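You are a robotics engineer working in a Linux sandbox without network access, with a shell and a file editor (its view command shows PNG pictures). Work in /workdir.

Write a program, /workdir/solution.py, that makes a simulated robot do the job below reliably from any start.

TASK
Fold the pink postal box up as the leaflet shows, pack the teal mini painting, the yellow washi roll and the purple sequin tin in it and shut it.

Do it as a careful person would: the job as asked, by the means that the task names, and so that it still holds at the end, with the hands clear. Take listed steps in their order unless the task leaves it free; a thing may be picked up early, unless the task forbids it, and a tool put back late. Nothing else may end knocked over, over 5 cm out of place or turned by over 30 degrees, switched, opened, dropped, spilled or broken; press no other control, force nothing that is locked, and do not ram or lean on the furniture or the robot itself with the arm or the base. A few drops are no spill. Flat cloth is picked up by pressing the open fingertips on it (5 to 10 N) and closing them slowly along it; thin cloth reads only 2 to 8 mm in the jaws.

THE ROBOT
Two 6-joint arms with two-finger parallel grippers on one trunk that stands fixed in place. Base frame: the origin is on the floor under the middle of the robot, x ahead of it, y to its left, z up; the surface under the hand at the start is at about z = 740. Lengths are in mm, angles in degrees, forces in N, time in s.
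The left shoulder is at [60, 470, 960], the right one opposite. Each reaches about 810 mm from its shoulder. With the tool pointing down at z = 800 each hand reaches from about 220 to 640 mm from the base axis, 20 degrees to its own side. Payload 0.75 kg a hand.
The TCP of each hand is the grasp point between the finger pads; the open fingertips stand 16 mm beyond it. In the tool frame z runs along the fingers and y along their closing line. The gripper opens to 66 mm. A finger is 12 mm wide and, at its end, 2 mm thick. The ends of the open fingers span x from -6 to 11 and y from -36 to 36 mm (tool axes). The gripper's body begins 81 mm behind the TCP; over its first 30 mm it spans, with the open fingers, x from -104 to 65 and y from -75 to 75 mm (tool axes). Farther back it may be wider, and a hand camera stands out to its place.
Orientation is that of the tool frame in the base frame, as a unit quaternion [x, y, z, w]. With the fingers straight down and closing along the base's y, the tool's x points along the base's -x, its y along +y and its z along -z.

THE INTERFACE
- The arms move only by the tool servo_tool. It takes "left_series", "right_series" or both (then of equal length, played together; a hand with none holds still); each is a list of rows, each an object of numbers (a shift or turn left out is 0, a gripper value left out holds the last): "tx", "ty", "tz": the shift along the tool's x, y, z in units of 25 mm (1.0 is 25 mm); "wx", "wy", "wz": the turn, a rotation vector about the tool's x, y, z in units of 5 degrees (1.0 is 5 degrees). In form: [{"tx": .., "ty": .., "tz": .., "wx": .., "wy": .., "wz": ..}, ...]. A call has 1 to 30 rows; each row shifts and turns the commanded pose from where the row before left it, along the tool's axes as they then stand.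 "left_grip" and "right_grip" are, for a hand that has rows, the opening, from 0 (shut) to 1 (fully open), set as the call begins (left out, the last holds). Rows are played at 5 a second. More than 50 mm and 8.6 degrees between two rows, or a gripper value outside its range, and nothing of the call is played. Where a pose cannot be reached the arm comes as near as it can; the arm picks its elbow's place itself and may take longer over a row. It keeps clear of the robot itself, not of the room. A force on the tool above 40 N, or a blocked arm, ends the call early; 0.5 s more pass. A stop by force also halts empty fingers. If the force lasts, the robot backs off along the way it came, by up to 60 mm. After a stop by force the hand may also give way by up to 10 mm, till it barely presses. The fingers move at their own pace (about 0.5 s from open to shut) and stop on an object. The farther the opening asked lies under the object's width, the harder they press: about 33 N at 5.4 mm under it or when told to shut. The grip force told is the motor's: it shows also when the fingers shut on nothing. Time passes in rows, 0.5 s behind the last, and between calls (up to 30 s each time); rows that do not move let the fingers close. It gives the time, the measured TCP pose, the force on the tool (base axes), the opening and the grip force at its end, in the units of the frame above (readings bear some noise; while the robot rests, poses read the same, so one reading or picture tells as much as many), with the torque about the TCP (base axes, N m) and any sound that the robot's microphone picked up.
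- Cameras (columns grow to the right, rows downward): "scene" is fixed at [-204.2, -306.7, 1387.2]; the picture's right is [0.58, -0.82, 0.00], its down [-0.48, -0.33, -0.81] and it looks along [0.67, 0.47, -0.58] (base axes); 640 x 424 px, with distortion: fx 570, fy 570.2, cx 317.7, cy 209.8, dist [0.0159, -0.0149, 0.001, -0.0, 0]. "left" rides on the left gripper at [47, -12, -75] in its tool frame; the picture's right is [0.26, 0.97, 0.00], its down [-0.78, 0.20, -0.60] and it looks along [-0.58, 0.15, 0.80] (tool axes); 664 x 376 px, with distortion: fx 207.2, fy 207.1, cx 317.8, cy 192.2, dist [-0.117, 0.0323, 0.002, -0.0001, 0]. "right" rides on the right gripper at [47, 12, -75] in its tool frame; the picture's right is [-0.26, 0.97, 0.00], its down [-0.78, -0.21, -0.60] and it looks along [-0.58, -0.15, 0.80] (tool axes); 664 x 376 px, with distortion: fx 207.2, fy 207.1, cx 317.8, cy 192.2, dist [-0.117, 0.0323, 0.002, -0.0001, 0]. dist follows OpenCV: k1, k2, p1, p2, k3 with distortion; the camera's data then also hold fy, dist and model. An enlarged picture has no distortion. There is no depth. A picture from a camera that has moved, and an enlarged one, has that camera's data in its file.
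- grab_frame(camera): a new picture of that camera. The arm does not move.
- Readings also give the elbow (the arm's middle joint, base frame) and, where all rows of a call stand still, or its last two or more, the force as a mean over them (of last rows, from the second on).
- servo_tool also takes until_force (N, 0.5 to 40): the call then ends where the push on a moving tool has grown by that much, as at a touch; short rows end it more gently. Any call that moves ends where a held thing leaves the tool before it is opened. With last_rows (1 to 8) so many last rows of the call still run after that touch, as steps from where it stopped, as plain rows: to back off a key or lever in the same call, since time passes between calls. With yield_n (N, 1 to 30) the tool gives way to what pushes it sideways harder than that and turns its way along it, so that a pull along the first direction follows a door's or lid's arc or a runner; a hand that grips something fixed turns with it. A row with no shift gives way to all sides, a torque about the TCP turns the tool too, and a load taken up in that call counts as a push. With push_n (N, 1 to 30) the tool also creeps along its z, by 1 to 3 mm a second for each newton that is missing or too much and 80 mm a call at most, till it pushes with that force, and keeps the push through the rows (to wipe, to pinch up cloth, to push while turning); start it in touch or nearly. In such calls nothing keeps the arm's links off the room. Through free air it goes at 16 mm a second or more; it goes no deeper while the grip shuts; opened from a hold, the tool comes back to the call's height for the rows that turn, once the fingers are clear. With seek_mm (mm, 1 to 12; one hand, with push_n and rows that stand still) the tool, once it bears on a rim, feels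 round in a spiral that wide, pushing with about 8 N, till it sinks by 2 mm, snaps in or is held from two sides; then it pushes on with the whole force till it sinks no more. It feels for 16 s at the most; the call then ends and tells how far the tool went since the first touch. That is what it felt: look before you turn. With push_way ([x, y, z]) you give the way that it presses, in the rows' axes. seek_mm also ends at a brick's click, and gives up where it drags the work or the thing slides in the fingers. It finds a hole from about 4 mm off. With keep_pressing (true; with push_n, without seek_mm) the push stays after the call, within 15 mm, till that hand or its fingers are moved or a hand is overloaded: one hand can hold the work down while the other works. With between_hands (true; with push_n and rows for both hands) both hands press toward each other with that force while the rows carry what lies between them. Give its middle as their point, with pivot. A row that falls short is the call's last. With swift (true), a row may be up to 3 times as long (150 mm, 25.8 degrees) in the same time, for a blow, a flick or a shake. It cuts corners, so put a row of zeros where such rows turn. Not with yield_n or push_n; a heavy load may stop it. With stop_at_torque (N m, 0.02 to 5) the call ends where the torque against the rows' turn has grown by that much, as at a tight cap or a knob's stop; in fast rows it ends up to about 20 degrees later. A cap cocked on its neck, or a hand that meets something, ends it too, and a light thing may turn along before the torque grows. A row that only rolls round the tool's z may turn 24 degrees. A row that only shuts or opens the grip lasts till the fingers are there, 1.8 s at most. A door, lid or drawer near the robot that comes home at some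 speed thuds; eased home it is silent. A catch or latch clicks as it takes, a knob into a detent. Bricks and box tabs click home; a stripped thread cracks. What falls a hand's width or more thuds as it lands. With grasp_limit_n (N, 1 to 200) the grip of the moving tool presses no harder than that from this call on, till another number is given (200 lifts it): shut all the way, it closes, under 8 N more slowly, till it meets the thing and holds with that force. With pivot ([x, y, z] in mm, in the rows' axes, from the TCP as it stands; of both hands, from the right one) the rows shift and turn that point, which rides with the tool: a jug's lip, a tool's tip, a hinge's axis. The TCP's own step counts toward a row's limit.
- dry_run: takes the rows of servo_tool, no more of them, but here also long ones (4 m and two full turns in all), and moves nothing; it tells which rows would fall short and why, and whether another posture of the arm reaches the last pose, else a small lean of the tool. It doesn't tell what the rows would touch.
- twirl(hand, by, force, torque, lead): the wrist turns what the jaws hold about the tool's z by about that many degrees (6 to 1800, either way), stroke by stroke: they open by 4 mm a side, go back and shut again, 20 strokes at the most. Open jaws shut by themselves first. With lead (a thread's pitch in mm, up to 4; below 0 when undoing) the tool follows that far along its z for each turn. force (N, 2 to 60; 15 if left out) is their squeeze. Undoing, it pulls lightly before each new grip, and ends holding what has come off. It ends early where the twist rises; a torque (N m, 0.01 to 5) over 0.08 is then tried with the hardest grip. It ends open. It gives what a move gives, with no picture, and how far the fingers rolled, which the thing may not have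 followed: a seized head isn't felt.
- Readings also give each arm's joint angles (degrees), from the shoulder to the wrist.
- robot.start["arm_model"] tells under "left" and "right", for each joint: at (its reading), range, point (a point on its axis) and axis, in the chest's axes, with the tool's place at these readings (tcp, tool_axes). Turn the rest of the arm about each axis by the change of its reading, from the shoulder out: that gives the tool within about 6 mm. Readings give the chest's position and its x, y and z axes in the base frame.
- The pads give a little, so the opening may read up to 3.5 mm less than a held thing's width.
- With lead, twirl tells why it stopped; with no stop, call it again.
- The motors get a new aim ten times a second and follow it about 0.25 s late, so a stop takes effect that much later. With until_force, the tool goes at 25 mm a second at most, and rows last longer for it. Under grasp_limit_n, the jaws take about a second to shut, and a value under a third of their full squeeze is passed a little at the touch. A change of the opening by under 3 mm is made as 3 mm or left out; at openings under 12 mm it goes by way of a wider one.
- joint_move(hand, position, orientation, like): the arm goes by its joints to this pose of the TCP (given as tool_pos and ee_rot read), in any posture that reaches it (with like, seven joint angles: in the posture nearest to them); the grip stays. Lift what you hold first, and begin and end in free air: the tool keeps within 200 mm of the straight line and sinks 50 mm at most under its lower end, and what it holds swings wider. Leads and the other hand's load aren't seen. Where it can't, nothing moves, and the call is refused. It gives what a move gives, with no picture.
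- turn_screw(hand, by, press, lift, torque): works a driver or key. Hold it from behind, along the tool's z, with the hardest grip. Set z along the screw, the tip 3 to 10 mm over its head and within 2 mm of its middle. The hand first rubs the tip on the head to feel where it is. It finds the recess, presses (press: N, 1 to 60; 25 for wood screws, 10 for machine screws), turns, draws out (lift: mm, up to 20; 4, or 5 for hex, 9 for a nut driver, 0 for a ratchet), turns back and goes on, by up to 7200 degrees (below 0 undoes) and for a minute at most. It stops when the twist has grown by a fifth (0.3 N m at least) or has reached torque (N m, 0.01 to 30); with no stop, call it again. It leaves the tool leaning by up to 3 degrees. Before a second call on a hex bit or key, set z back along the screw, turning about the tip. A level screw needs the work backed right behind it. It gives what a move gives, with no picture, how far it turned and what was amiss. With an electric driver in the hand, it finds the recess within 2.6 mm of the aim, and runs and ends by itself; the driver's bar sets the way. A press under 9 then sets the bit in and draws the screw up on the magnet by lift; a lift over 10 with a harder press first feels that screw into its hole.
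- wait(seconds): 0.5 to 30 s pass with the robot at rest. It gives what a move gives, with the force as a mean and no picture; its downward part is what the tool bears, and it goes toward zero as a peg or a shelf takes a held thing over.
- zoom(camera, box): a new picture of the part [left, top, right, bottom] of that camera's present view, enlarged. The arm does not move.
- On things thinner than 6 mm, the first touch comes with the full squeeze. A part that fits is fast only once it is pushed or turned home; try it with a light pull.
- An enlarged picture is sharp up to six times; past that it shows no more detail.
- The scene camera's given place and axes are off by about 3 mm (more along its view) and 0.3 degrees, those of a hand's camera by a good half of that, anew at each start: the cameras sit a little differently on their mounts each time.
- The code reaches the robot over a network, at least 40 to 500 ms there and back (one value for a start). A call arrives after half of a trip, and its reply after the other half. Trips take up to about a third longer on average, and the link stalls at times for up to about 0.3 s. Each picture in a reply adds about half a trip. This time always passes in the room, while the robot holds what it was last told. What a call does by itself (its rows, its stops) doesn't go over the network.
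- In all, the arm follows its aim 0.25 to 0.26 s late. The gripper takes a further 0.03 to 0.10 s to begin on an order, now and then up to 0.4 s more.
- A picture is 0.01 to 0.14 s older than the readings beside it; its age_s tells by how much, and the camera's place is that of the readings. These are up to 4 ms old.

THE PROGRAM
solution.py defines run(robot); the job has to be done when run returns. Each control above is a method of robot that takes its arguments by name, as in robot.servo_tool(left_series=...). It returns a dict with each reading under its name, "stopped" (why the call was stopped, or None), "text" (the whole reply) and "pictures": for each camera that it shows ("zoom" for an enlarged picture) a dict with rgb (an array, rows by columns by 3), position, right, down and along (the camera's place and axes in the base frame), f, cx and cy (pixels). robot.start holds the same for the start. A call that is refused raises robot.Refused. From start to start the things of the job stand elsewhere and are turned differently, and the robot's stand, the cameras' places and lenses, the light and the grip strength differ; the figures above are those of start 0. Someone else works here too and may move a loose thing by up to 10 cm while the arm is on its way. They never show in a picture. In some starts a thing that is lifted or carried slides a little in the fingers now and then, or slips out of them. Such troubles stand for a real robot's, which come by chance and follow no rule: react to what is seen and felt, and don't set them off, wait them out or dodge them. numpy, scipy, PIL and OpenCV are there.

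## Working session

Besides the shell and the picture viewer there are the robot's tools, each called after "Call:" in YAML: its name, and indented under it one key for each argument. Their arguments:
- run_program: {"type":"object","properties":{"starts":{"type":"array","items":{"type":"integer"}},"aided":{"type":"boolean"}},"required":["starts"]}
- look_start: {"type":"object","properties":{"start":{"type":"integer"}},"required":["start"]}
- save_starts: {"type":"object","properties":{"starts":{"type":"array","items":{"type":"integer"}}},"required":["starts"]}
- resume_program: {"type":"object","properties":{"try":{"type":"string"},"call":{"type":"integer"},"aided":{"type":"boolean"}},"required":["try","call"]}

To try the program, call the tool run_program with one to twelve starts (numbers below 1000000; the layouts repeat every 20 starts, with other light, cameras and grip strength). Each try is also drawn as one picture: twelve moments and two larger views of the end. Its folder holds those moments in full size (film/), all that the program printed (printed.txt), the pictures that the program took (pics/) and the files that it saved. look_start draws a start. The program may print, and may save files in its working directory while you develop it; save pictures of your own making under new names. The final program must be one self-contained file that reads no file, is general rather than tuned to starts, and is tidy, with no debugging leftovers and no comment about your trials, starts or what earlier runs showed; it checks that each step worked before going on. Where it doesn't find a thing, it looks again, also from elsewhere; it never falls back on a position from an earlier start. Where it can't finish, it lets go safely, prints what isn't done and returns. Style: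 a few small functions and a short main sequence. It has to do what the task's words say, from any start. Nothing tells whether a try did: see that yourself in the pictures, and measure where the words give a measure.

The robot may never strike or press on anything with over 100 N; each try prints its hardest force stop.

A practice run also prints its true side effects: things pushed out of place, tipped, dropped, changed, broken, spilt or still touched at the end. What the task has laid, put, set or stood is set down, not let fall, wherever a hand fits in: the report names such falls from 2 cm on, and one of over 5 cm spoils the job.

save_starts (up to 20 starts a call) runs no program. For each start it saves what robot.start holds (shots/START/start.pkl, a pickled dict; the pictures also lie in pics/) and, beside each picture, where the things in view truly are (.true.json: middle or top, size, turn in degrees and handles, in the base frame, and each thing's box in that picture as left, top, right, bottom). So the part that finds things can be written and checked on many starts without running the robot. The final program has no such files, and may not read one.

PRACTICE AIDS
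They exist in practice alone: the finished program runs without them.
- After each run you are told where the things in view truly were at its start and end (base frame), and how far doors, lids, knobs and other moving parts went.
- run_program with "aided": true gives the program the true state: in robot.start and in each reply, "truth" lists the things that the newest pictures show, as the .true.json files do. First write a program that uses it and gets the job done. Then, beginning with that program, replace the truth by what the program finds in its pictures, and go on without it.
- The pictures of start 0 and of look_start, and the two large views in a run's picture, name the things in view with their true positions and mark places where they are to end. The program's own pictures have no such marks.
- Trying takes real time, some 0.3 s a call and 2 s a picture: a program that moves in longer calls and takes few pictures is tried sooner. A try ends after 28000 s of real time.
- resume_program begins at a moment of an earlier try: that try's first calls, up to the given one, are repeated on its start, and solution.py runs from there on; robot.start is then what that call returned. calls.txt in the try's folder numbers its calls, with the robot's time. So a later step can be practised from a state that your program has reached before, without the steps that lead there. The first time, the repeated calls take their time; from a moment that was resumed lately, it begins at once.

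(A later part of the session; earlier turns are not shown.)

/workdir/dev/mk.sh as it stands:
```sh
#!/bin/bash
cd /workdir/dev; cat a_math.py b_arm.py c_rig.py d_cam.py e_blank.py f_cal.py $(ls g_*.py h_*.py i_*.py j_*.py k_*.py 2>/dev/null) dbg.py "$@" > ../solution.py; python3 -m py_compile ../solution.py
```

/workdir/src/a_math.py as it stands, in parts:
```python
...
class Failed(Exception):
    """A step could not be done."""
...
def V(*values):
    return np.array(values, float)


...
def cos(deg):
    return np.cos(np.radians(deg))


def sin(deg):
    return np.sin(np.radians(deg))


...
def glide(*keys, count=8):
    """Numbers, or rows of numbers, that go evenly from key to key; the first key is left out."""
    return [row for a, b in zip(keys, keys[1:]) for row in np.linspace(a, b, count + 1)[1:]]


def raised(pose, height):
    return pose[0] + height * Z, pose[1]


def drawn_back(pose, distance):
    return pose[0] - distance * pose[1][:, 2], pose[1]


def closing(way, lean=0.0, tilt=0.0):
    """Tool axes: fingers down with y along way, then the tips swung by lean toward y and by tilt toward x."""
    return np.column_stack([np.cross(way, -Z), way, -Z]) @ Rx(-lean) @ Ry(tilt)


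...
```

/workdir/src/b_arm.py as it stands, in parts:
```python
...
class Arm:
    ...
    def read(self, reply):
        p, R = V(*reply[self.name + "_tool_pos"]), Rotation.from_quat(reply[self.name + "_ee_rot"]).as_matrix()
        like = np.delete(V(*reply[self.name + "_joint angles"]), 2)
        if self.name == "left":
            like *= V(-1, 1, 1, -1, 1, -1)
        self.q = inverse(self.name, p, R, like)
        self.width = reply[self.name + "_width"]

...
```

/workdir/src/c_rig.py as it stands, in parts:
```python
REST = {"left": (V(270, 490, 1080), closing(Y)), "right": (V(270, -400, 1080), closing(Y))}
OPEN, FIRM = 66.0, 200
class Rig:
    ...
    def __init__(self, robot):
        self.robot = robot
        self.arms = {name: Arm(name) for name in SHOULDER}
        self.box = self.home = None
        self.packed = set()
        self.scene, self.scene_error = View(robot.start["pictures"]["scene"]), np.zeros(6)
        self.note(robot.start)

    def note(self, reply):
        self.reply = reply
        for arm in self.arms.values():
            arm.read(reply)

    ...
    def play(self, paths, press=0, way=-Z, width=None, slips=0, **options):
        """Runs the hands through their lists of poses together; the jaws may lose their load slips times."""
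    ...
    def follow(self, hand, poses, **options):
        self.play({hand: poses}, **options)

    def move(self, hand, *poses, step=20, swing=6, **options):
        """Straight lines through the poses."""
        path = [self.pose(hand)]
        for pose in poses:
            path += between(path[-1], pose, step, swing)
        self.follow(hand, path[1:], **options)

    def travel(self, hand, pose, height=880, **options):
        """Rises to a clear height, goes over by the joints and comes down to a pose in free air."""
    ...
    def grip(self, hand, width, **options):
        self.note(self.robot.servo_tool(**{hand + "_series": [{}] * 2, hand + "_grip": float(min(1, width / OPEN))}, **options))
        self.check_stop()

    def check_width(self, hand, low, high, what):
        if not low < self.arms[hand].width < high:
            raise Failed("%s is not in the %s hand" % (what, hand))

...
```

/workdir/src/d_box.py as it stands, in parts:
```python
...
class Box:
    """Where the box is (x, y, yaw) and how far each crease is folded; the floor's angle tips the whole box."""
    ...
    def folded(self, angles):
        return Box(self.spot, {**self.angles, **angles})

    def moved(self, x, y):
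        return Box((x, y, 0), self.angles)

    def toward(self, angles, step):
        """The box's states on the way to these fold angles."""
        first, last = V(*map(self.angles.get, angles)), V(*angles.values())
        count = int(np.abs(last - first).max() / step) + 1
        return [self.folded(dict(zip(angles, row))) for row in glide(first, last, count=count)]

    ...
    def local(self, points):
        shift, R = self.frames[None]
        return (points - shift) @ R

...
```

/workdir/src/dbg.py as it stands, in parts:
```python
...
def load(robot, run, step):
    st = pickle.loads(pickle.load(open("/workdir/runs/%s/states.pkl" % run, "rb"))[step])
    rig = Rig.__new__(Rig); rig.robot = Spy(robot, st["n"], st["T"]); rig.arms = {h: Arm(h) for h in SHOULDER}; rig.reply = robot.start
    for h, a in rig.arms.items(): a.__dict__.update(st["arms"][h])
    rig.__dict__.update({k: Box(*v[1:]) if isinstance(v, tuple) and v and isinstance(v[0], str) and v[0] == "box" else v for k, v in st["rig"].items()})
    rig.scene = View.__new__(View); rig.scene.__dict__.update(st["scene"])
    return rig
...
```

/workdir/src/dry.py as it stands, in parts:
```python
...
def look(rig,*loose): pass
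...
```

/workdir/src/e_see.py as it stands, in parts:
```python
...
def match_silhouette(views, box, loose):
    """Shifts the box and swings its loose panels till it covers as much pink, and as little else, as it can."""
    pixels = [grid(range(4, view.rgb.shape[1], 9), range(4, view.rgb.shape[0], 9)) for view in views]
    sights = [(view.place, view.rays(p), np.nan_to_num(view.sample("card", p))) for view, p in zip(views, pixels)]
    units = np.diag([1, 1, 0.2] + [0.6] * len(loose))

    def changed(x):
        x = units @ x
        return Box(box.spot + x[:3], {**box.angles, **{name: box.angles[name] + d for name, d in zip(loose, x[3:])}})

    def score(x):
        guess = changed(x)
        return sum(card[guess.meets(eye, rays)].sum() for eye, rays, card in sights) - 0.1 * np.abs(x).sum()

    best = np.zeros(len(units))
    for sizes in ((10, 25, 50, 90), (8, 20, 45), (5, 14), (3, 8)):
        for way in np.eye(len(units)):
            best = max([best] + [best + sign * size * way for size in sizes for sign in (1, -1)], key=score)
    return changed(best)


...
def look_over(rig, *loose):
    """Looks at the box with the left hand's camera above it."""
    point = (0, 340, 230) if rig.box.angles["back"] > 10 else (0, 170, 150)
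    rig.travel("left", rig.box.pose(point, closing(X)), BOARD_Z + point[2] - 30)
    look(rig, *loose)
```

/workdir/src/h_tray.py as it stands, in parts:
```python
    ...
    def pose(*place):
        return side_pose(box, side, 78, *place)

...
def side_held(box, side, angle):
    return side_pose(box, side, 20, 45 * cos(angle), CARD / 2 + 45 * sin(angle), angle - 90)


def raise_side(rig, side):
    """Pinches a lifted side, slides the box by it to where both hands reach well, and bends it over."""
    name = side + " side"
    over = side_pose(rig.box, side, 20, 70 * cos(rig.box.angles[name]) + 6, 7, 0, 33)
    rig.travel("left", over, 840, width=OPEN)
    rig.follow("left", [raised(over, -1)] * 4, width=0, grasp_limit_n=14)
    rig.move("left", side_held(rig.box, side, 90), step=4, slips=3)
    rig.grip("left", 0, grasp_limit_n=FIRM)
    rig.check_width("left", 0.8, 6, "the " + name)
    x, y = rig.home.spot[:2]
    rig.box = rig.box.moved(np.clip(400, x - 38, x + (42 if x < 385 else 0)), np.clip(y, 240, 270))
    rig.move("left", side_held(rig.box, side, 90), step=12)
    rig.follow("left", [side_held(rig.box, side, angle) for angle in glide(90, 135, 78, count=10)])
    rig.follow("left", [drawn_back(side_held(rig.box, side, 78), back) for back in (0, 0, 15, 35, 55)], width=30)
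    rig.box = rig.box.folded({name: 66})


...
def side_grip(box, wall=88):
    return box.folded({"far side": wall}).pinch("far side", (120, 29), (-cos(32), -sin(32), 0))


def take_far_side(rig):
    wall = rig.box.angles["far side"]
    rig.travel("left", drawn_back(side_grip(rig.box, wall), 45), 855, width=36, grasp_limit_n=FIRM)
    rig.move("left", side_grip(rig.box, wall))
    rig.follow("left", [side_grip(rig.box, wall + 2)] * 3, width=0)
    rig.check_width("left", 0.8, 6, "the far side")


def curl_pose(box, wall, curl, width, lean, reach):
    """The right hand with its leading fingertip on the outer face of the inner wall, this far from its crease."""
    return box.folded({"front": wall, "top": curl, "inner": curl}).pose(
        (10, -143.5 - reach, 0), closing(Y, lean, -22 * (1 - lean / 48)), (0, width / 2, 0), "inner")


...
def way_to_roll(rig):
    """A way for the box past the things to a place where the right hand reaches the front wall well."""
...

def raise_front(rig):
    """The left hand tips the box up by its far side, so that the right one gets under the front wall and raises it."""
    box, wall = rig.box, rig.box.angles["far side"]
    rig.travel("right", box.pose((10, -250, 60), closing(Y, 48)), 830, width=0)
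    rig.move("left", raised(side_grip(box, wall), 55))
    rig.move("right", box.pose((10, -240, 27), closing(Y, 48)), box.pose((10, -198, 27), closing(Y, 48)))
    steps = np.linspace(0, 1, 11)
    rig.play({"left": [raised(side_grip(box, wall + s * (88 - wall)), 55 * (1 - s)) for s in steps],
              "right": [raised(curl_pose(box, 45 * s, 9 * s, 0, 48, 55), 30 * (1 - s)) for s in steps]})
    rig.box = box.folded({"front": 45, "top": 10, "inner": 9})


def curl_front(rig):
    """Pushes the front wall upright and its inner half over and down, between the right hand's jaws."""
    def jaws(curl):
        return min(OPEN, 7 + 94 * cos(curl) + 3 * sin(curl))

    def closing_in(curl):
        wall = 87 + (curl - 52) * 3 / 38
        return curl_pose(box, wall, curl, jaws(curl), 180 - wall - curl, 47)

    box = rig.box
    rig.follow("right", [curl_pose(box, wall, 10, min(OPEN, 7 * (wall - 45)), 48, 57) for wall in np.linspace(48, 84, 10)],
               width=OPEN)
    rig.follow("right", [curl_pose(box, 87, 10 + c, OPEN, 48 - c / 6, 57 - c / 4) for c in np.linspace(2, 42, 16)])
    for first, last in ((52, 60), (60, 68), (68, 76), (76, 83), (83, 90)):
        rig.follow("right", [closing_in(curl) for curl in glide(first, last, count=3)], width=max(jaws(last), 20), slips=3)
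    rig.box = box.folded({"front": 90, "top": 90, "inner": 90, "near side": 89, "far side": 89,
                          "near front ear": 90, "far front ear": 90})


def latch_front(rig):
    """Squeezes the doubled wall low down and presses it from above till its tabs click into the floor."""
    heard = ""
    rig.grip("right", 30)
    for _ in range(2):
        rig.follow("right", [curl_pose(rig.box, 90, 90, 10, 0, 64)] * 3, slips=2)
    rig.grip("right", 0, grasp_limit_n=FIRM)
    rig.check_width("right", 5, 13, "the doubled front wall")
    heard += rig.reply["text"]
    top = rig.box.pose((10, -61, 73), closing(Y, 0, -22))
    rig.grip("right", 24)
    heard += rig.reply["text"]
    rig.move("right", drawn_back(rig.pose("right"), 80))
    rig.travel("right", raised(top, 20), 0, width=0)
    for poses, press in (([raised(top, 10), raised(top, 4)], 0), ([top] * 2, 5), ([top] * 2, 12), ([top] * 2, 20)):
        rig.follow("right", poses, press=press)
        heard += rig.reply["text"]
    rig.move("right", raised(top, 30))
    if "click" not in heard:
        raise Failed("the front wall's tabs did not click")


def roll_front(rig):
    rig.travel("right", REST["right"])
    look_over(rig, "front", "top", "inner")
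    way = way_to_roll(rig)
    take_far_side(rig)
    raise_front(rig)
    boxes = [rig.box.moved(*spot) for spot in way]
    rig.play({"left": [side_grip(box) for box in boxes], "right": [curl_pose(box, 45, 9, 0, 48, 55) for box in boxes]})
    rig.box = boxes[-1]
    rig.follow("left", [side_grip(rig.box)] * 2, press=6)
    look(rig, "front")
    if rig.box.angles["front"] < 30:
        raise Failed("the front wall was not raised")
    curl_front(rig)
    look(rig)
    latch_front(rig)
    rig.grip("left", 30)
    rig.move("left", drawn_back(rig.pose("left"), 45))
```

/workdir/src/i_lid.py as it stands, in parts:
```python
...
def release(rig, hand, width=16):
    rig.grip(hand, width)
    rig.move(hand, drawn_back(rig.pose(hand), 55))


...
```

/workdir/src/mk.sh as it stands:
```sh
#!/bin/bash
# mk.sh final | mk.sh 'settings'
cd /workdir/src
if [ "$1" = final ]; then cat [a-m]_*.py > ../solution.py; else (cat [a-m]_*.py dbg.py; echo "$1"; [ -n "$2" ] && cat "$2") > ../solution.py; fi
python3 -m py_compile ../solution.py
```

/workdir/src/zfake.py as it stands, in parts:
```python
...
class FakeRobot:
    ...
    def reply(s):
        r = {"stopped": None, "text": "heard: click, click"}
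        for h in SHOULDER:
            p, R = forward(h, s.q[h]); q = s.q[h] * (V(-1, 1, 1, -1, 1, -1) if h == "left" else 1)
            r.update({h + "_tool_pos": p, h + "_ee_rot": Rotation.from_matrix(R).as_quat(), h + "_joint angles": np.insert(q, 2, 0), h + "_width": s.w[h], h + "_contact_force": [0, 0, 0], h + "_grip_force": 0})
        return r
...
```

```bash
cd /workdir/runs && for s in 6 2 8 17; do echo == $s; grep -E "raise_side:(878|879|880|881)" 074_start$s/log.txt | cut -c1-150; done; tail -14 074_start17/log.txt | cut -c1-170; grep -h "stopped in" 073_start17/log.txt | cut -c1-20
```

```text
== 6
[61] raise_side:878 L w65.9 f3,-4,6 | 
[62] raise_side:879 L w50.6 f-9,9,9 | Sn=24
[63] raise_side:880 L w7.7 f-12,12,4 | box=497,85,749,-1,0 Sn=67
[64] raise_side:881 L w5.4 f-5,6,6 e5,-2,4 | Sn=72
[85] raise_side:878 L w65.9 f5,-2,5 | 
[86] raise_side:879 L w54.7 f12,-4,12 | Sf=22
[87] raise_side:880 L w9.9 f16,-8,-6 | box=374,242,750,-1,0 Sf=54
[88] raise_side:881 L w8.3 f15,-7,-2 | box=376,242,749,-1,0 Sf=58
== 2
[60] raise_side:878 L w66.0 f3,-2,5 | 
[61] raise_side:879 L w56.4 f-3,2,10 | box=471,194,749,0,0 Sn=22 L=-0
[62] raise_side:880 L w10.8 f-3,2,-8 | box=512,196,751,-1,1 Sn=50 roll=598,17,756,-18,0
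[63] raise_side:881 L w8.4 f-2,1,-5 | box=510,196,749,-1,0 Sn=57
== 8
[59] raise_side:878 L w65.9 f4,-2,5 | 
[60] raise_side:879 L w52.1 f-6,6,9 | Sn=22
[61] raise_side:880 L w9.7 f-4,1,-8 | box=461,257,751,1,1 Sn=57
[62] raise_side:881 L w7.8 f-1,0,-7 | box=457,256,749,1,0 Sn=63
== 17
[61] raise_side:878 L w65.9 f2,-1,4 | 
[62] raise_side:879 L w52.5 f-2,2,8 | box=337,185,749,0,0 Sf=23
[63] raise_side:880 L w7.4 f10,-8,-2 | box=315,188,749,0,0 Sf=71
[64] raise_side:881 L w3.3 f4,-4,1 e-5,1,0 | box=322,188,749,-1,0 Sf=82
[85] raise_side:878 L w65.9 f3,-2,6 | 
[86] raise_side:879 L w51.1 f-1,-1,10 | B=0
[87] raise_side:880 L w5.2 f-1,1,-6 | box=424,245,751,-2,1 Sn=77
[88] raise_side:881 L w2.2 f4,-3,-5 | box=415,245,751,-1,1 Sn=86
[176] raise_front:1005 L w1.9 f3,2,4 R w0.0 f-12,-16,2 | box=394,246,751,0,1 Sf=88 F=42 T=10 I=10
[177] roll_front:1058 L w1.9 f-12,11,6 e-1,3,-4 R w0.0 f12,8,-7 e4,1,0 | box=395,70,750,0,1 Sn=87 F=46 T=7 I=7
[178] roll_front:1060 L w1.9 f4,0,15 e-1,3,-4 | 
[181]   LOOK [384.   70.5  -0.7] err [-9.5  2.6 -0.6] F=44(-2)
[182] curl_front:1020 R w65.5 f-9,-10,3 | efn=89 eff=89 F=88
[183] curl_front:1022 R w65.9 f-0,-6,7 e7,-1,7 | efn=95 eff=95 F=90 T=72 I=15
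[184] curl_front:1024 R w56.6 f-8,-13,7 e6,-0,5 | T=75 I=34
[185] curl_front:1024 R w43.7 f1,2,0 e5,-1,6 | T=73 I=57 stopped in row 3 (right hand): the held thing left the tool; the comma
[186] curl_front:1024 L w1.9 f-7,8,12 e-0,4,-4 R w43.7 f-1,-6,6 e5,-1,5 | 
[187] curl_front:1024 R w32.9 f-7,-14,4 | box=395,72,749,-1,0 efn=90 eff=90 F=89 T=75 I=76
[188] curl_front:1024 R w20.0 f5,8,2 | I=91 stopped in row 3 (right hand): the held thing left the tool; the comma
[189] curl_front:1024 L w1.9 f-10,10,12 e-0,4,-4 R w22.6 f-9,-14,4 | 
[190] curl_front:1024 R w20.0 f-7,-13,5 | I=96
FAILED [193] step 8 roll_front:1065/look:678/fit_box:1468/fit_box:672/fit_rim:635 the box was not found in the pictures
[86] raise_side:871 
FAILED [86] step 1 s
```

View /workdir/runs/074_start17/sheet.png

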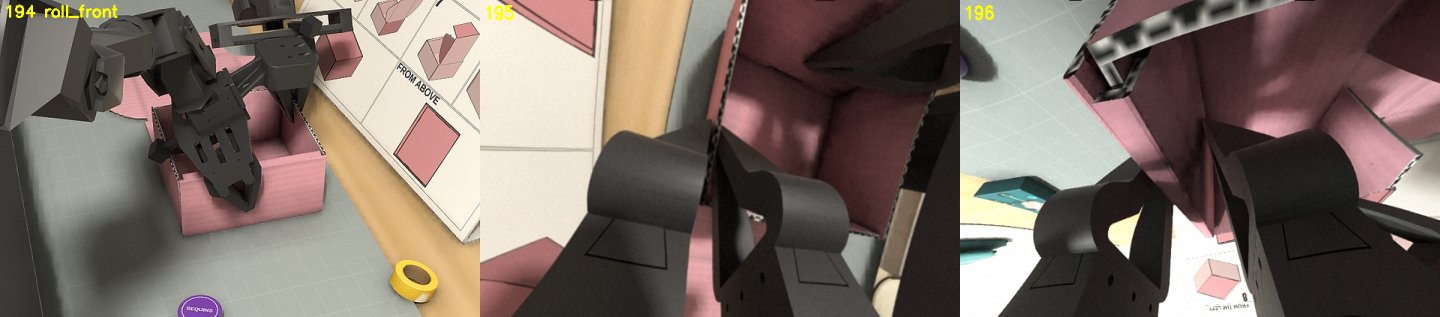

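```bash
cd /workdir/src && python3 - <<'E'
s=open('h_tray.py').read()
s=s.replace('''    rig.move("left", side_held(rig.box, side, 90), step=4, slips=3)
    rig.grip("left", 0, grasp_limit_n=FIRM)
''','''    rig.move("left", raised(over, 19), step=4, slips=2)
    rig.move("left", side_held(rig.box, side, 90), step=5, grasp_limit_n=FIRM, slips=2)
''')
s=s.replace('''    look(rig, "front")
    if rig.box.angles["front"] < 30:
        raise Failed("the front wall was not raised")
    curl_front(rig)
    look(rig)
''','''    rig.box = rig.box.shifted(rig.pose("left")[0] - side_grip(rig.box)[0])
    curl_front(rig)
''')
s=s.replace('''    top = rig.box.pose((10, -61, 73), closing(Y, 0, -22))
''','''    top = rig.box.pose((10, rig.box.local(rig.pose("right")[0])[1] + 2, 73), closing(Y, 0, -22))
''')
open('h_tray.py','w').write(s)
s=open('d_box.py').read()
s=s.replace('''    def toward(self''','''    def shifted(self, shift):
        return Box(self.spot + V(*shift[:2], 0), self.angles)

    def toward(self''')
open('d_box.py','w').write(s)
E
sed -i 's/"front": 90, "top": 90, "inner": 90, "near side": 89/"front": 90, "top": 80, "inner": 99, "near side": 89/' h_tray.py
./mk.sh 'TRIES=1'
```

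```text
(no output)
```

Call:
run_program:
  starts: [6,17,8,2]
  aided: true

```text
start 6: the program ran to its end; ended at 501 s after 202 calls; force stops 0; side effects: order box inner is still touched; order box right side is still touched; picture: runs/075_start6/film.png
truly, at the start (base frame, mm): pink postal box middle [456.0, 88.0, 749.0], turned 0.0 degrees; teal mini painting middle [528.0, -248.0, 756.0], turned -18.0 degrees; pink postal box inside top [456.0, 90.0, 751.0], turned 0.0 degrees; yellow washi roll middle [607.0, -195.0, 756.0], turned 98.0 degrees; purple sequin tin middle [344.0, -131.0, 756.0], turned -107.0 degrees; pink postal box inner wall middle [455.0, -90.0, 749.0], turned to 0.0 degrees (shut 90.0, open 0.0); pink postal box left side middle [349.0, 89.0, 749.0], turned to -0.0 degrees (shut 90.0, open 0.0); pink postal box left front ear middle [349.0, -4.0, 749.0], turned to -0.0 degrees (shut 90.0, open 0.0); pink postal box wall top middle [455.0, -52.0, 749.0], turned to 0.0 degrees (shut 90.0, open 0.0); pink postal box left back ear middle [350.0, 181.0, 749.0], turned to 0.0 degrees (shut 90.0, open 0.0); pink postal box front wall middle [455.0, -14.0, 749.0], turned to -0.0 degrees (shut 90.0, open 0.0); parcel project board middle [441.0, 95.0, 744.0], turned -90.0 degrees; pink postal box back wall middle [456.0, 190.0, 749.0], turned to -0.0 degrees (shut 90.0, open 0.0); pink postal box left lid wing middle [365.0, 290.0, 749.0], turned to 0.0 degrees (shut 90.0, open 0.0); pink postal box right front ear middle [562.0, -5.0, 749.0], turned to -0.0 degrees (shut 90.0, open 0.0); pink postal box lid middle [457.0, 286.0, 749.0], turned to -0.0 degrees (shut 90.0, open 0.0)
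truly, at the end (base frame, mm): pink postal box middle [396.0, 74.0, 750.0], turned 3.0 degrees; teal mini painting middle [528.0, -248.0, 756.0], turned -18.0 degrees; pink postal box inside top [396.0, 76.0, 751.0], turned 3.0 degrees; yellow washi roll middle [607.0, -195.0, 756.0], turned 98.0 degrees; purple sequin tin middle [344.0, -131.0, 756.0], turned -107.0 degrees; pink postal box inner wall middle [400.0, 1.0, 821.0], turned to 61.6 degrees (shut 90.0, open 0.0); pink postal box right side middle [469.0, 78.0, 785.0], turned to 86.6 degrees (shut 90.0, open 0.0); pink postal box right back ear middle [436.0, 140.0, 786.0], turned to 90.4 degrees (shut 90.0, open 0.0); pink postal box wall top middle [402.0, -33.0, 809.0], turned to 51.4 degrees (shut 90.0, open 0.0); pink postal box front wall middle [401.0, -13.0, 778.0], turned to 53.3 degrees (shut 90.0, open 0.0); pink postal box right front ear middle [444.0, 11.0, 786.0], turned to 84.9 degrees (shut 90.0, open 0.0); pink postal box left front ear middle [357.0, 7.0, 786.0], turned to 86.0 degrees (shut 90.0, open 0.0); parcel project board middle [441.0, 95.0, 744.0], turned -90.0 degrees; pink postal box left side middle [323.0, 70.0, 785.0], turned to 88.1 degrees (shut 90.0, open 0.0); pink postal box back wall middle [390.0, 176.0, 750.0], turned to 0.1 degrees (shut 90.0, open 0.0); pink postal box left back ear middle [349.0, 135.0, 785.0], turned to 90.5 degrees (shut 90.0, open 0.0)
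truly, parts that move: pink postal box inner wall turns from 90 (shut) to 0 (open) degrees: 0 at the start, 0 to 110.1 on the way, 61.6 at the end; pink postal box left side turns from 90 (shut) to 0 (open) degrees: -0 at the start, -0 to 146.3 on the way, 88.1 at the end; pink postal box left front ear turns from 90 (shut) to 0 (open) degrees: -0 at the start, -22.7 to 148.9 on the way, 86 at the end; pink postal box wall top turns from 90 (shut) to 0 (open) degrees: 0 at the start, -0.1 to 93.1 on the way, 51.4 at the end; pink postal box left back ear turns from 90 (shut) to 0 (open) degrees: 0 at the start, -22.9 to 158 on the way, 90.5 at the end; pink postal box front wall turns from 90 (shut) to 0 (open) degrees: -0 at the start, -2.2 to 90.4 on the way, 53.3 at the end; pink postal box back wall turns from 90 (shut) to 0 (open) degrees: -0 at the start, -3.3 to 2.6 on the way, 0.1 at the end; pink postal box left lid wing turns from 90 (shut) to 0 (open) degrees: 0 at the start, 0 to 0.3 on the way, 0.3 at the end
FAILED [199] step 8 roll_front:1066/latch_front:1047 stopped in row 2 (right hand): the held thing left the tool; the commanded pose is now the measured one
steps 0:0 1:43 2:91 3:106 4:118 5:128 6:139 7:149 8:161 END call 202 real 539 s

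start 17: the program ran to its end; ended at 537 s after 199 calls; force stops 0; side effects: order box inner is still touched; order box right side is still touched; picture: runs/075_start17/film.png
truly, at the start (base frame, mm): pink postal box middle [350.0, 184.0, 749.0], turned 0.0 degrees; teal mini painting middle [435.0, -219.0, 756.0], turned -100.0 degrees; pink postal box inside top [350.0, 185.0, 751.0], turned 0.0 degrees; yellow washi roll middle [511.0, -120.0, 753.0], turned -16.0 degrees; purple sequin tin middle [309.0, -106.0, 756.0], turned -25.0 degrees; parcel project board middle [335.0, 190.0, 744.0], turned -90.0 degrees; pink postal box front wall middle [349.0, 82.0, 749.0], turned to -0.0 degrees (shut 90.0, open 0.0); pink postal box left side middle [243.0, 185.0, 749.0], turned to -0.0 degrees (shut 90.0, open 0.0); pink postal box left front ear middle [243.0, 92.0, 749.0], turned to -0.0 degrees (shut 90.0, open 0.0); pink postal box wall top middle [349.0, 43.0, 749.0], turned to 0.0 degrees (shut 90.0, open 0.0); pink postal box back wall middle [351.0, 285.0, 749.0], turned to -0.0 degrees (shut 90.0, open 0.0); pink postal box right side middle [457.0, 183.0, 749.0], turned to -0.0 degrees (shut 90.0, open 0.0); pink postal box left back ear middle [244.0, 277.0, 749.0], turned to 0.0 degrees (shut 90.0, open 0.0); pink postal box right front ear middle [456.0, 90.0, 749.0], turned to -0.0 degrees (shut 90.0, open 0.0); pink postal box inner wall middle [348.0, 6.0, 749.0], turned to 0.0 degrees (shut 90.0, open 0.0); pink postal box right back ear middle [457.0, 276.0, 749.0], turned to 0.0 degrees (shut 90.0, open 0.0)
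truly, at the end (base frame, mm): pink postal box middle [400.0, 75.0, 749.0], turned 2.0 degrees; teal mini painting middle [435.0, -220.0, 756.0], turned -101.0 degrees; pink postal box inside top [400.0, 77.0, 751.0], turned 2.0 degrees; yellow washi roll middle [512.0, -120.0, 753.0], turned -16.0 degrees; purple sequin tin middle [309.0, -106.0, 756.0], turned -25.0 degrees; pink postal box inner wall middle [402.0, 3.0, 820.0], turned to 61.4 degrees (shut 90.0, open 0.0); pink postal box right side middle [473.0, 77.0, 785.0], turned to 88.1 degrees (shut 90.0, open 0.0); pink postal box wall top middle [403.0, -32.0, 809.0], turned to 51.9 degrees (shut 90.0, open 0.0); pink postal box right back ear middle [442.0, 144.0, 785.0], turned to 81.0 degrees (shut 90.0, open 0.0); pink postal box front wall middle [403.0, -12.0, 778.0], turned to 53.7 degrees (shut 90.0, open 0.0); pink postal box right front ear middle [445.0, 11.0, 785.0], turned to 86.1 degrees (shut 90.0, open 0.0); pink postal box left front ear middle [359.0, 9.0, 785.0], turned to 86.2 degrees (shut 90.0, open 0.0); pink postal box back wall middle [397.0, 177.0, 750.0], turned to 0.0 degrees (shut 90.0, open 0.0); pink postal box left side middle [328.0, 73.0, 785.0], turned to 88.2 degrees (shut 90.0, open 0.0); pink postal box left back ear middle [355.0, 137.0, 785.0], turned to 90.2 degrees (shut 90.0, open 0.0); parcel project board middle [335.0, 190.0, 744.0], turned -90.0 degrees
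truly, parts that move: pink postal box front wall turns from 90 (shut) to 0 (open) degrees: -0 at the start, -2.3 to 90.4 on the way, 53.7 at the end; pink postal box left side turns from 90 (shut) to 0 (open) degrees: -0 at the start, -0 to 146.4 on the way, 88.2 at the end; pink postal box left front ear turns from 90 (shut) to 0 (open) degrees: -0 at the start, -22.7 to 149.4 on the way, 86.2 at the end; pink postal box wall top turns from 90 (shut) to 0 (open) degrees: 0 at the start, -0.1 to 96.4 on the way, 51.9 at the end; pink postal box back wall turns from 90 (shut) to 0 (open) degrees: -0 at the start, -2.9 to 2.6 on the way, 0 at the end; pink postal box right side turns from 90 (shut) to 0 (open) degrees: -0 at the start, -0 to 141.6 on the way, 88.1 at the end; pink postal box left back ear turns from 90 (shut) to 0 (open) degrees: 0 at the start, -22.9 to 159 on the way, 90.2 at the end; pink postal box right front ear turns from 90 (shut) to 0 (open) degrees: -0 at the start, -10.6 to 148.9 on the way, 86.1 at the end
FAILED [196] step 8 roll_front:1066/latch_front:1047 stopped in row 2 (right hand): the held thing left the tool; the commanded pose is now the measured one
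steps 0:0 1:43 2:91 3:106 4:118 5:128 6:139 7:149 8:161 END call 199 real 567 s

start 8: the program ran to its end; ended at 474 s after 201 calls; force stops 0; side effects: order box right side is still touched; picture: runs/075_start8/film.png
truly, at the start (base frame, mm): pink postal box middle [405.0, 254.0, 749.0], turned 0.0 degrees; teal mini painting middle [356.0, -155.0, 756.0], turned -39.0 degrees; pink postal box inside top [405.0, 256.0, 751.0], turned 0.0 degrees; yellow washi roll middle [383.0, -64.0, 756.0], turned -38.0 degrees; purple sequin tin middle [522.0, -116.0, 756.0], turned -164.0 degrees; pink postal box left side middle [299.0, 254.0, 749.0], turned to -0.0 degrees (shut 90.0, open 0.0); parcel project board middle [390.0, 261.0, 744.0], turned -90.0 degrees; pink postal box left front ear middle [300.0, 161.0, 749.0], turned to -0.0 degrees (shut 90.0, open 0.0); pink postal box front wall middle [406.0, 153.0, 749.0], turned to -0.0 degrees (shut 90.0, open 0.0); pink postal box wall top middle [406.0, 114.0, 749.0], turned to 0.0 degrees (shut 90.0, open 0.0); pink postal box inner wall middle [407.0, 76.0, 749.0], turned to 0.0 degrees (shut 90.0, open 0.0); pink postal box left back ear middle [298.0, 346.0, 749.0], turned to 0.0 degrees (shut 90.0, open 0.0); pink postal box back wall middle [405.0, 356.0, 749.0], turned to -0.0 degrees (shut 90.0, open 0.0); pink postal box right side middle [512.0, 255.0, 749.0], turned to -0.0 degrees (shut 90.0, open 0.0); pink postal box right front ear middle [513.0, 163.0, 749.0], turned to -0.0 degrees (shut 90.0, open 0.0); pink postal box right back ear middle [511.0, 348.0, 749.0], turned to 0.0 degrees (shut 90.0, open 0.0)
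truly, at the end (base frame, mm): pink postal box middle [392.0, 70.0, 749.0], turned 0.0 degrees; teal mini painting middle [356.0, -156.0, 756.0], turned -39.0 degrees; pink postal box inside top [392.0, 72.0, 751.0], turned 0.0 degrees; yellow washi roll middle [383.0, -64.0, 756.0], turned -38.0 degrees; purple sequin tin middle [522.0, -116.0, 756.0], turned -164.0 degrees; pink postal box inner wall middle [391.0, -9.0, 822.0], turned to 57.7 degrees (shut 90.0, open 0.0); pink postal box right side middle [464.0, 70.0, 785.0], turned to 88.1 degrees (shut 90.0, open 0.0); pink postal box right back ear middle [435.0, 133.0, 785.0], turned to 89.7 degrees (shut 90.0, open 0.0); pink postal box wall top middle [391.0, -42.0, 806.0], turned to 51.3 degrees (shut 90.0, open 0.0); pink postal box right front ear middle [434.0, 4.0, 785.0], turned to 85.5 degrees (shut 90.0, open 0.0); pink postal box left front ear middle [348.0, 5.0, 785.0], turned to 85.9 degrees (shut 90.0, open 0.0); pink postal box front wall middle [391.0, -20.0, 776.0], turned to 48.8 degrees (shut 90.0, open 0.0); pink postal box back wall middle [392.0, 172.0, 749.0], turned to 0.0 degrees (shut 90.0, open 0.0); pink postal box left back ear middle [349.0, 133.0, 785.0], turned to 90.2 degrees (shut 90.0, open 0.0); pink postal box left side middle [319.0, 70.0, 785.0], turned to 88.6 degrees (shut 90.0, open 0.0); pink postal box right lid wing middle [484.0, 271.0, 750.0], turned to 0.4 degrees (shut 90.0, open 0.0)
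truly, parts that move: pink postal box left side turns from 90 (shut) to 0 (open) degrees: -0 at the start, -0 to 147.1 on the way, 88.6 at the end; pink postal box left front ear turns from 90 (shut) to 0 (open) degrees: -0 at the start, -24.9 to 150 on the way, 85.9 at the end; pink postal box front wall turns from 90 (shut) to 0 (open) degrees: -0 at the start, -4.6 to 90.3 on the way, 48.8 at the end; pink postal box wall top turns from 90 (shut) to 0 (open) degrees: 0 at the start, -0.1 to 90.3 on the way, 51.3 at the end; pink postal box inner wall turns from 90 (shut) to 0 (open) degrees: 0 at the start, 0 to 110.8 on the way, 57.7 at the end; pink postal box left back ear turns from 90 (shut) to 0 (open) degrees: 0 at the start, -25.1 to 158.9 on the way, 90.2 at the end; pink postal box back wall turns from 90 (shut) to 0 (open) degrees: -0 at the start, -2.6 to 0.4 on the way, 0 at the end; pink postal box right side turns from 90 (shut) to 0 (open) degrees: -0 at the start, -0 to 142.3 on the way, 88.1 at the end
FAILED [198] step 8 roll_front:1066/latch_front:1051 the front wall's tabs did not click
steps 0:0 1:40 2:88 3:103 4:115 5:125 6:136 7:146 8:158 END call 201 real 506 s

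start 2: the program ran to its end; ended at 481 s after 209 calls; force stops 0; side effects: order box right side is still touched; picture: runs/075_start2/film.png
truly, at the start (base frame, mm): pink postal box middle [464.0, 196.0, 749.0], turned 0.0 degrees; teal mini painting middle [567.0, -118.0, 756.0], turned -128.0 degrees; pink postal box inside top [464.0, 198.0, 751.0], turned 0.0 degrees; yellow washi roll middle [578.0, 19.0, 756.0], turned -15.0 degrees; purple sequin tin middle [459.0, -77.0, 756.0], turned -126.0 degrees; pink postal box left side middle [357.0, 196.0, 749.0], turned to -0.0 degrees (shut 90.0, open 0.0); pink postal box left back ear middle [357.0, 288.0, 749.0], turned to 0.0 degrees (shut 90.0, open 0.0); parcel project board middle [449.0, 203.0, 744.0], turned -90.0 degrees; pink postal box left front ear middle [358.0, 103.0, 749.0], turned to -0.0 degrees (shut 90.0, open 0.0); pink postal box back wall middle [463.0, 298.0, 749.0], turned to -0.0 degrees (shut 90.0, open 0.0); pink postal box front wall middle [464.0, 94.0, 749.0], turned to -0.0 degrees (shut 90.0, open 0.0); pink postal box inner wall middle [464.0, 18.0, 749.0], turned to 0.0 degrees (shut 90.0, open 0.0); pink postal box wall top middle [464.0, 56.0, 749.0], turned to 0.0 degrees (shut 90.0, open 0.0); pink postal box left lid wing middle [371.0, 397.0, 749.0], turned to 0.0 degrees (shut 90.0, open 0.0); pink postal box right side middle [570.0, 196.0, 749.0], turned to -0.0 degrees (shut 90.0, open 0.0); pink postal box lid middle [463.0, 394.0, 749.0], turned to -0.0 degrees (shut 90.0, open 0.0)
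truly, at the end (base frame, mm): pink postal box middle [395.0, 66.0, 749.0], turned 0.0 degrees; teal mini painting middle [568.0, -118.0, 756.0], turned -128.0 degrees; pink postal box inside top [395.0, 68.0, 751.0], turned 0.0 degrees; yellow washi roll middle [588.0, 19.0, 756.0], turned -16.0 degrees; purple sequin tin middle [370.0, -85.0, 756.0], turned -132.0 degrees; pink postal box inner wall middle [394.0, -16.0, 823.0], turned to 57.9 degrees (shut 90.0, open 0.0); pink postal box right side middle [467.0, 66.0, 785.0], turned to 88.2 degrees (shut 90.0, open 0.0); pink postal box right back ear middle [438.0, 129.0, 785.0], turned to 89.7 degrees (shut 90.0, open 0.0); pink postal box wall top middle [394.0, -48.0, 804.0], turned to 48.6 degrees (shut 90.0, open 0.0); pink postal box right front ear middle [438.0, 0.0, 785.0], turned to 85.4 degrees (shut 90.0, open 0.0); pink postal box left front ear middle [351.0, 0.0, 786.0], turned to 84.8 degrees (shut 90.0, open 0.0); pink postal box front wall middle [394.0, -25.0, 775.0], turned to 47.3 degrees (shut 90.0, open 0.0); pink postal box back wall middle [395.0, 168.0, 749.0], turned to 0.0 degrees (shut 90.0, open 0.0); pink postal box left side middle [322.0, 66.0, 785.0], turned to 87.6 degrees (shut 90.0, open 0.0); parcel project board middle [449.0, 202.0, 744.0], turned -90.0 degrees; pink postal box left back ear middle [351.0, 129.0, 786.0], turned to 90.0 degrees (shut 90.0, open 0.0)
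truly, parts that move: pink postal box left side turns from 90 (shut) to 0 (open) degrees: -0 at the start, -0.1 to 145.5 on the way, 87.6 at the end; pink postal box left back ear turns from 90 (shut) to 0 (open) degrees: 0 at the start, -20.7 to 157.6 on the way, 90 at the end; pink postal box left front ear turns from 90 (shut) to 0 (open) degrees: -0 at the start, -20.6 to 149.3 on the way, 84.8 at the end; pink postal box back wall turns from 90 (shut) to 0 (open) degrees: -0 at the start, -3.1 to 0.9 on the way, 0 at the end; pink postal box front wall turns from 90 (shut) to 0 (open) degrees: -0 at the start, -2.7 to 90.3 on the way, 47.3 at the end; pink postal box inner wall turns from 90 (shut) to 0 (open) degrees: 0 at the start, 0 to 110.7 on the way, 57.9 at the end; pink postal box wall top turns from 90 (shut) to 0 (open) degrees: 0 at the start, -0.1 to 88.5 on the way, 48.6 at the end; pink postal box left lid wing turns from 90 (shut) to 0 (open) degrees: 0 at the start, 0 to 0.2 on the way, 0.2 at the end
FAILED [206] step 8 roll_front:1066/latch_front:1051 the front wall's tabs did not click
steps 0:0 1:42 2:90 3:105 4:117 5:127 6:138 7:148 8:160 END call 209 real 503 s
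```

```bash
cd /workdir/runs && for s in 6 2 8; do echo == $s; grep -E "curl_front|latch_front" 075_start$s/log.txt | tail -n +5 | cut -c1-150; done; for s in 6 2 8 17; do grep -E "raise_side:(883|884)" 075_start$s/log.txt | cut -c1-120; done
```

```text
== 6
[183] curl_front:1027 R w34.1 f-1,-1,1 e1,2,5 | efn=90 T=92 I=56 stopped in row 3 (right hand): the held thing left the tool; the comma
[184] curl_front:1027 L w1.9 f-2,4,16 R w34.2 f-9,-13,4 | I=58
[185] curl_front:1027 R w20.6 f-5,-7,3 e1,2,4 | Sn=90 I=70 stopped in row 3 (right hand): the held thing left the tool; the comma
[186] curl_front:1027 L w1.9 f-1,0,1 R w20.5 f-4,-5,3 e1,2,4 |  stopped in row 1 (right hand): the held thing left the tool; the comma
[187] curl_front:1027 L w1.9 f-1,3,14 R w20.3 f-4,-6,6 e1,2,4 | 
[188] curl_front:1027 R w19.5 f-5,-8,4 e1,7,8 | T=88 I=77 stopped in row 3 (right hand): the held thing left the tool; the comma
[189] curl_front:1027 L w1.9 f0,2,15 R w19.2 f-4,-6,6 e1,7,8 | 
[190] latch_front:1035 R w30.4 f-4,-5,5 e-1,4,2 | 
[191] latch_front:1037 R w30.7 f3,8,7 e-0,7,6 | 
[192] latch_front:1037 R w31.5 f-4,-8,6 e-0,6,6 | 
[193] latch_front:1038 R w8.2 f0,2,13 e1,-0,4 | box=390,71,749,1,0 T=70 I=110
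[194] latch_front:1042 R w24.2 f1,3,6 | 
[195] latch_front:1044 R w24.2 f9,18,-5 e-0,-0,-5 | 
[196] latch_front:1045 R w24.2 f6,12,-3 | 
[197] latch_front:1045 | 
[198] latch_front:1045 R w8.2 f-22,-29,1 e-14,0,-7 | box=395,73,759,4,8 Sf=91 T=67 B=3
[199] latch_front:1047 R w0.0 f-6,-11,-1 e6,-4,2 | box=396,74,750,4,0 Sf=86 efn=86 eff=85 F=54 T=51 I=62 B=0 stopped in row 2 (right hand): the held t
FAILED [199] step 8 roll_front:1066/latch_front:1047 stopped in row 2 (right hand): the held thing left the tool; the commanded pose is now the measur
== 2
[188] curl_front:1027 L w2.0 f7,-2,16 R w43.6 f3,-1,8 e4,2,7 | efn=93
[189] curl_front:1027 R w31.2 f-9,-13,6 | T=84 I=68
[190] curl_front:1027 R w21.6 f-8,-13,4 e1,3,3 | Sn=89 efn=91 T=88 I=76
[191] curl_front:1027 R w19.6 f2,3,2 e0,7,7 | T=86 I=81 stopped in row 3 (right hand): the held thing left the tool; the comma
[192] curl_front:1027 L w2.0 f10,-2,17 R w19.6 f-5,-8,1 e1,6,7 | 
[193] latch_front:1035 R w30.8 f-1,-0,5 e1,5,6 | I=78
[194] latch_front:1037 R w31.2 f3,7,6 e0,4,7 | I=83
[195] latch_front:1037 R w31.2 f-2,-0,6 e-0,4,7 | 
[196] latch_front:1038 R w8.0 f-4,-4,12 e1,0,6 | box=396,67,749,0,0 T=69 I=111
[197] latch_front:1042 R w24.4 f-6,-10,6 | T=72 I=102
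[198] latch_front:1044 R w24.0 f10,17,-5 e0,-2,-5 | efn=87 F=65 T=50 I=59
[199] latch_front:1045 R w24.0 f9,17,-3 | eff=87
[200] latch_front:1045 | F=63 I=61
[201] latch_front:1045 R w0.0 f-12,-19,0 e-1,3,-2 | box=394,66,749,0,0 F=51 I=58
[202] latch_front:1047 R w0.0 f2,5,7 | efn=85 eff=85 F=48 T=52 I=64
[203] latch_front:1047 R w0.0 f3,4,15 e1,4,6 | efn=88 eff=88
[204] latch_front:1047 R w0.0 f0,1,21 e1,2,6 | efn=86 eff=86
[205] latch_front:1047 R w0.0 f8,14,30 e1,2,5 | T=50 I=68
[206] latch_front:1049 R w0.0 f-1,0,-8 e-2,-3,-13 | I=58
FAILED [206] step 8 roll_front:1066/latch_front:1051 the front wall's tabs did not click
== 8
[180] curl_front:1027 L w1.7 f-2,5,14 e-2,5,-3 R w46.4 f-9,-12,4 | T=77 I=54
[181] curl_front:1027 R w32.7 f-9,-14,4 | efn=92 T=86 I=64
[182] curl_front:1027 R w21.3 f-2,-2,3 e0,3,4 | T=90 I=74 stopped in row 3 (right hand): the held thing left the tool; the comma
[183] curl_front:1027 L w1.9 f1,5,12 e-1,6,-3 R w20.7 f-10,-17,6 e0,2,4 | efn=90
[184] curl_front:1027 R w21.1 f-7,-11,5 e0,7,7 | 
[185] latch_front:1035 R w30.2 f-8,-17,5 e-1,3,3 | 
[186] latch_front:1037 R w30.2 f-1,1,7 e1,6,8 | 
[187] latch_front:1037 R w31.0 f1,6,5 e0,6,5 | 
[188] latch_front:1038 R w8.2 f-5,-6,12 e1,-1,4 | box=393,71,749,0,0 T=69 I=111
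[189] latch_front:1042 R w24.1 f2,4,6 | T=72 I=101
[190] latch_front:1044 R w24.1 f11,19,-4 e-2,-3,-7 | F=79 T=53 I=58
[191] latch_front:1045 R w24.1 f2,5,-4 | 
[192] latch_front:1045 | 
[193] latch_front:1045 R w0.0 f-10,-18,-1 | efn=86 eff=86 F=51
[194] latch_front:1047 R w0.0 f1,4,6 | I=61
[195] latch_front:1047 R w0.0 f-3,-5,12 e-0,2,4 | 
[196] latch_front:1047 R w0.0 f2,6,20 e-0,2,4 | I=64
[197] latch_front:1047 R w0.0 f2,4,27 e-0,1,4 | 
[198] latch_front:1049 R w0.0 f0,2,-8 e-1,-1,-7 | F=49 I=58
FAILED [198] step 8 roll_front:1066/latch_front:1051 the front wall's tabs did not click
[63] raise_side:883 L w21.8 f4,-3,-7 | box=486,88,751,1,1 Sn=30
[64] raise_side:884 L w4.3 f-10,11,8 e2,-4,9 | box=490,86,749,1,0 Sn=75
[87] raise_side:883 L w21.1 f1,-1,-8 | box=395,241,750,-1,0 Sf=32
[88] raise_side:884 L w3.8 f15,-6,4 e4,-1,11 | box=399,240,749,-1,0 Sf=79
[62] raise_side:883 L w21.6 f-2,1,-8 | box=489,197,750,0,0 Sn=31
[63] raise_side:884 L w4.4 f-12,9,11 e5,-4,8 | box=497,195,749,1,0 Sn=74 roll=588,19,756,-16,0
[86] raise_side:883 L w25.6 f-3,0,-7 | box=402,243,751,0,1
[87] raise_side:884 L w4.0 f15,-4,5 e6,0,11 | box=406,243,749,0,0 Sf=78
[60] raise_side:883 L w23.8 f-3,2,-9 | box=434,259,750,1,0 Sn=30
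[61] raise_side:884 L w4.6 f-10,5,17 e3,-1,7 | box=442,256,749,1,0 Sn=74
[84] raise_side:883 L w21.7 f1,-0,-4 | box=371,255,749,1,0 Sf=31
[85] raise_side:884 L w4.6 f12,-4,8 e5,1,10 | box=373,255,749,0,0 Sf=75
[63] raise_side:883 L w25.2 f-1,-0,-4 | Sf=44
[64] raise_side:884 L w1.9 f12,-8,-2 | Sf=89
[87] raise_side:883 L w23.3 f-2,1,-9 | box=424,246,750,-1,1 Sn=29
[88] raise_side:884 L w5.2 f-10,5,14 e3,-3,6 | box=434,244,749,0,0 Sn=72
```

```bash
cd /workdir && grep -n -A22 "def latch" dev/i_tray.py | cut -c1-220; grep -l "click" runs/0[3-6]*/printed.txt; grep -h -B3 "click" runs/055_start8/printed.txt | cut -c1-260 | tail -12
```

```text
runs/059_start8/printed.txt
```

```bash
cd /workdir/src && python3 - <<'E'
s=open('h_tray.py').read()
s=s.replace('''    rig.move("left", raised(over, 19), step=4, slips=2)
    rig.move("left", side_held(rig.box, side, 90), step=5, grasp_limit_n=FIRM, slips=2)
''','''    rig.move("left", side_held(rig.box, side, 90), step=5, grasp_limit_n=30, slips=2)
    rig.grip("left", 0, grasp_limit_n=FIRM)
''')
a=s.index("def raise_front(")
s=s[:a]+'''def raise_front(rig, way):
    """The left hand tips the box up, the right one gets under the front wall and raises it, and both slide the box."""
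    box, wall = rig.box, rig.box.angles["far side"]
    rig.travel("right", box.pose((10, -250, 60), closing(Y, 48)), 830, width=0)
    rig.move("left", raised(side_grip(box, wall), 55))
    rig.move("right", box.pose((10, -240, 27), closing(Y, 48)), box.pose((10, -198, 27), closing(Y, 48)))
    steps = np.linspace(0, 1, 11)
    rig.play({"left": [raised(side_grip(box, wall + s * (88 - wall)), 55 * (1 - s)) for s in steps],
              "right": [raised(curl_pose(box, 45 * s, 9 * s, 0, 48, 55), 30 * (1 - s)) for s in steps]})
    boxes = [box.folded({"front": 45, "top": 10, "inner": 10}).moved(*spot) for spot in way]
    rig.box = box = boxes[-1]
    rig.play({"left": [side_grip(box) for box in boxes], "right": [curl_pose(box, 45, 9, 0, 48, 55) for box in boxes]})
    rig.follow("left", [side_grip(box)] * 2, press=6)
    rig.box = box = box.shifted(rig.pose("left")[0] - side_grip(box)[0])
    rig.follow("right", [curl_pose(box, wall, 10, 7 * (wall - 45), 48, 57) for wall in (48, 51, 54)], width=OPEN)


def curl_front(rig):
    """Pushes the raised front wall upright and its inner half over and down, between the right hand's jaws."""
    def jaws(curl):
        return min(OPEN, 7 + 94 * cos(curl) + 3 * sin(curl))

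    def pushing(wall, curl):
        return curl_pose(box, wall, curl, OPEN, 48 - (curl - 10) / 6, 57 - (curl - 10) / 4)

    def closing_in(curl):
        wall = 87 + (curl - 52) * 3 / 38
        return curl_pose(box, wall, curl, jaws(curl), 180 - wall - curl, 47)

    box = rig.box
    wall, curl = max(box.angles["front"], 54), np.clip((box.angles["top"] + box.angles["inner"]) / 2, 10, 52)
    if np.linalg.norm(rig.pose("right")[0] - pushing(wall, curl)[0]) > 25:
        rig.follow("left", [side_grip(box)] * 2, press=6)
        rig.travel("right", drawn_back(pushing(wall, curl), 60), width=OPEN, grasp_limit_n=FIRM)
        rig.move("right", pushing(wall, curl), step=10)
    rig.follow("right", [pushing(*key) for key in glide((wall, curl), (85, curl)) + glide((87, curl), (87, 52), count=16)], slips=3)
    for first, last in ((52, 60), (60, 68), (68, 76), (76, 83), (83, 90)):
        rig.follow("right", [closing_in(curl) for curl in glide(first, last, count=3)], width=max(jaws(last), 20), slips=4)


def latch_front(rig):
    """Strokes the doubled wall down into its slots and presses it from above till its tabs click."""
    stroke = [curl_pose(rig.box, 90, 90, 10, 0, reach) for reach in glide(44, 63, count=10)]
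    rig.heard = ""
    rig.follow("right", stroke, width=0, grasp_limit_n=10, press=10, slips=4)
    rig.grip("right", 0, grasp_limit_n=FIRM)
    rig.check_width("right", 5, 13, "the doubled front wall")
    top = rig.box.pose((10, rig.box.local(rig.pose("right")[0])[1] + 1, 73), closing(Y, 0, -22))
    rig.follow("right", stroke[-1:] * 2, width=24)
    rig.move("right", drawn_back(stroke[-1], 100))
    rig.move("right", raised(top, 25), raised(top, 4), step=7, width=0)
    for press in (6, 12, 18, 24):
        rig.follow("right", [top] * 2, press=press)
        if press > 15 and rig.heard.count("click") > 1:
            break
    rig.move("right", raised(top, 40))


def roll_front(rig):
    rig.travel("right", REST["right"])
    look_over(rig, "front", "top", "inner")
    way = way_to_roll(rig)
    take_far_side(rig)
    if rig.box.angles["front"] < 38:
        raise_front(rig, way)
    curl_front(rig)
    latch_front(rig)
    release(rig, "left", 30)
    if "click" not in rig.heard:
        raise Failed("the front wall's tabs did not click")
    rig.box = rig.box.folded({"front": 90, "top": 80, "inner": 99, "near side": 89, "far side": 89,
                              "near front ear": 90, "far front ear": 90})
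'''
open('h_tray.py','w').write(s)

s=open('c_rig.py').read()
s=s.replace('''        self.packed = set()
''','''        self.packed, self.heard = set(), ""
''').replace('''        self.reply = reply
''','''        self.reply = reply
        self.heard += "".join(re.findall("heard.*", reply.get("text", "")))
''')
open('c_rig.py','w').write(s)

s=open('e_see.py').read()
s=s.replace('''    best = np.zeros(len(units))
''','''    starts = [V(0, 0, 0, *[(angle - box.angles[name]) / 0.6 for name in loose]) for angle in (0, 52, 90)]
    best = max([np.zeros(len(units))] + starts, key=score)
''')
open('e_see.py','w').write(s)
s=open('dbg.py').read()
s=s.replace("rig.reply = robot.start\n","rig.reply = robot.start; rig.heard = ''\n")
open('dbg.py','w').write(s)
E
./mk.sh 'TRIES=2; FROM=("075_start8",8)'
```

```text
(no output)
```

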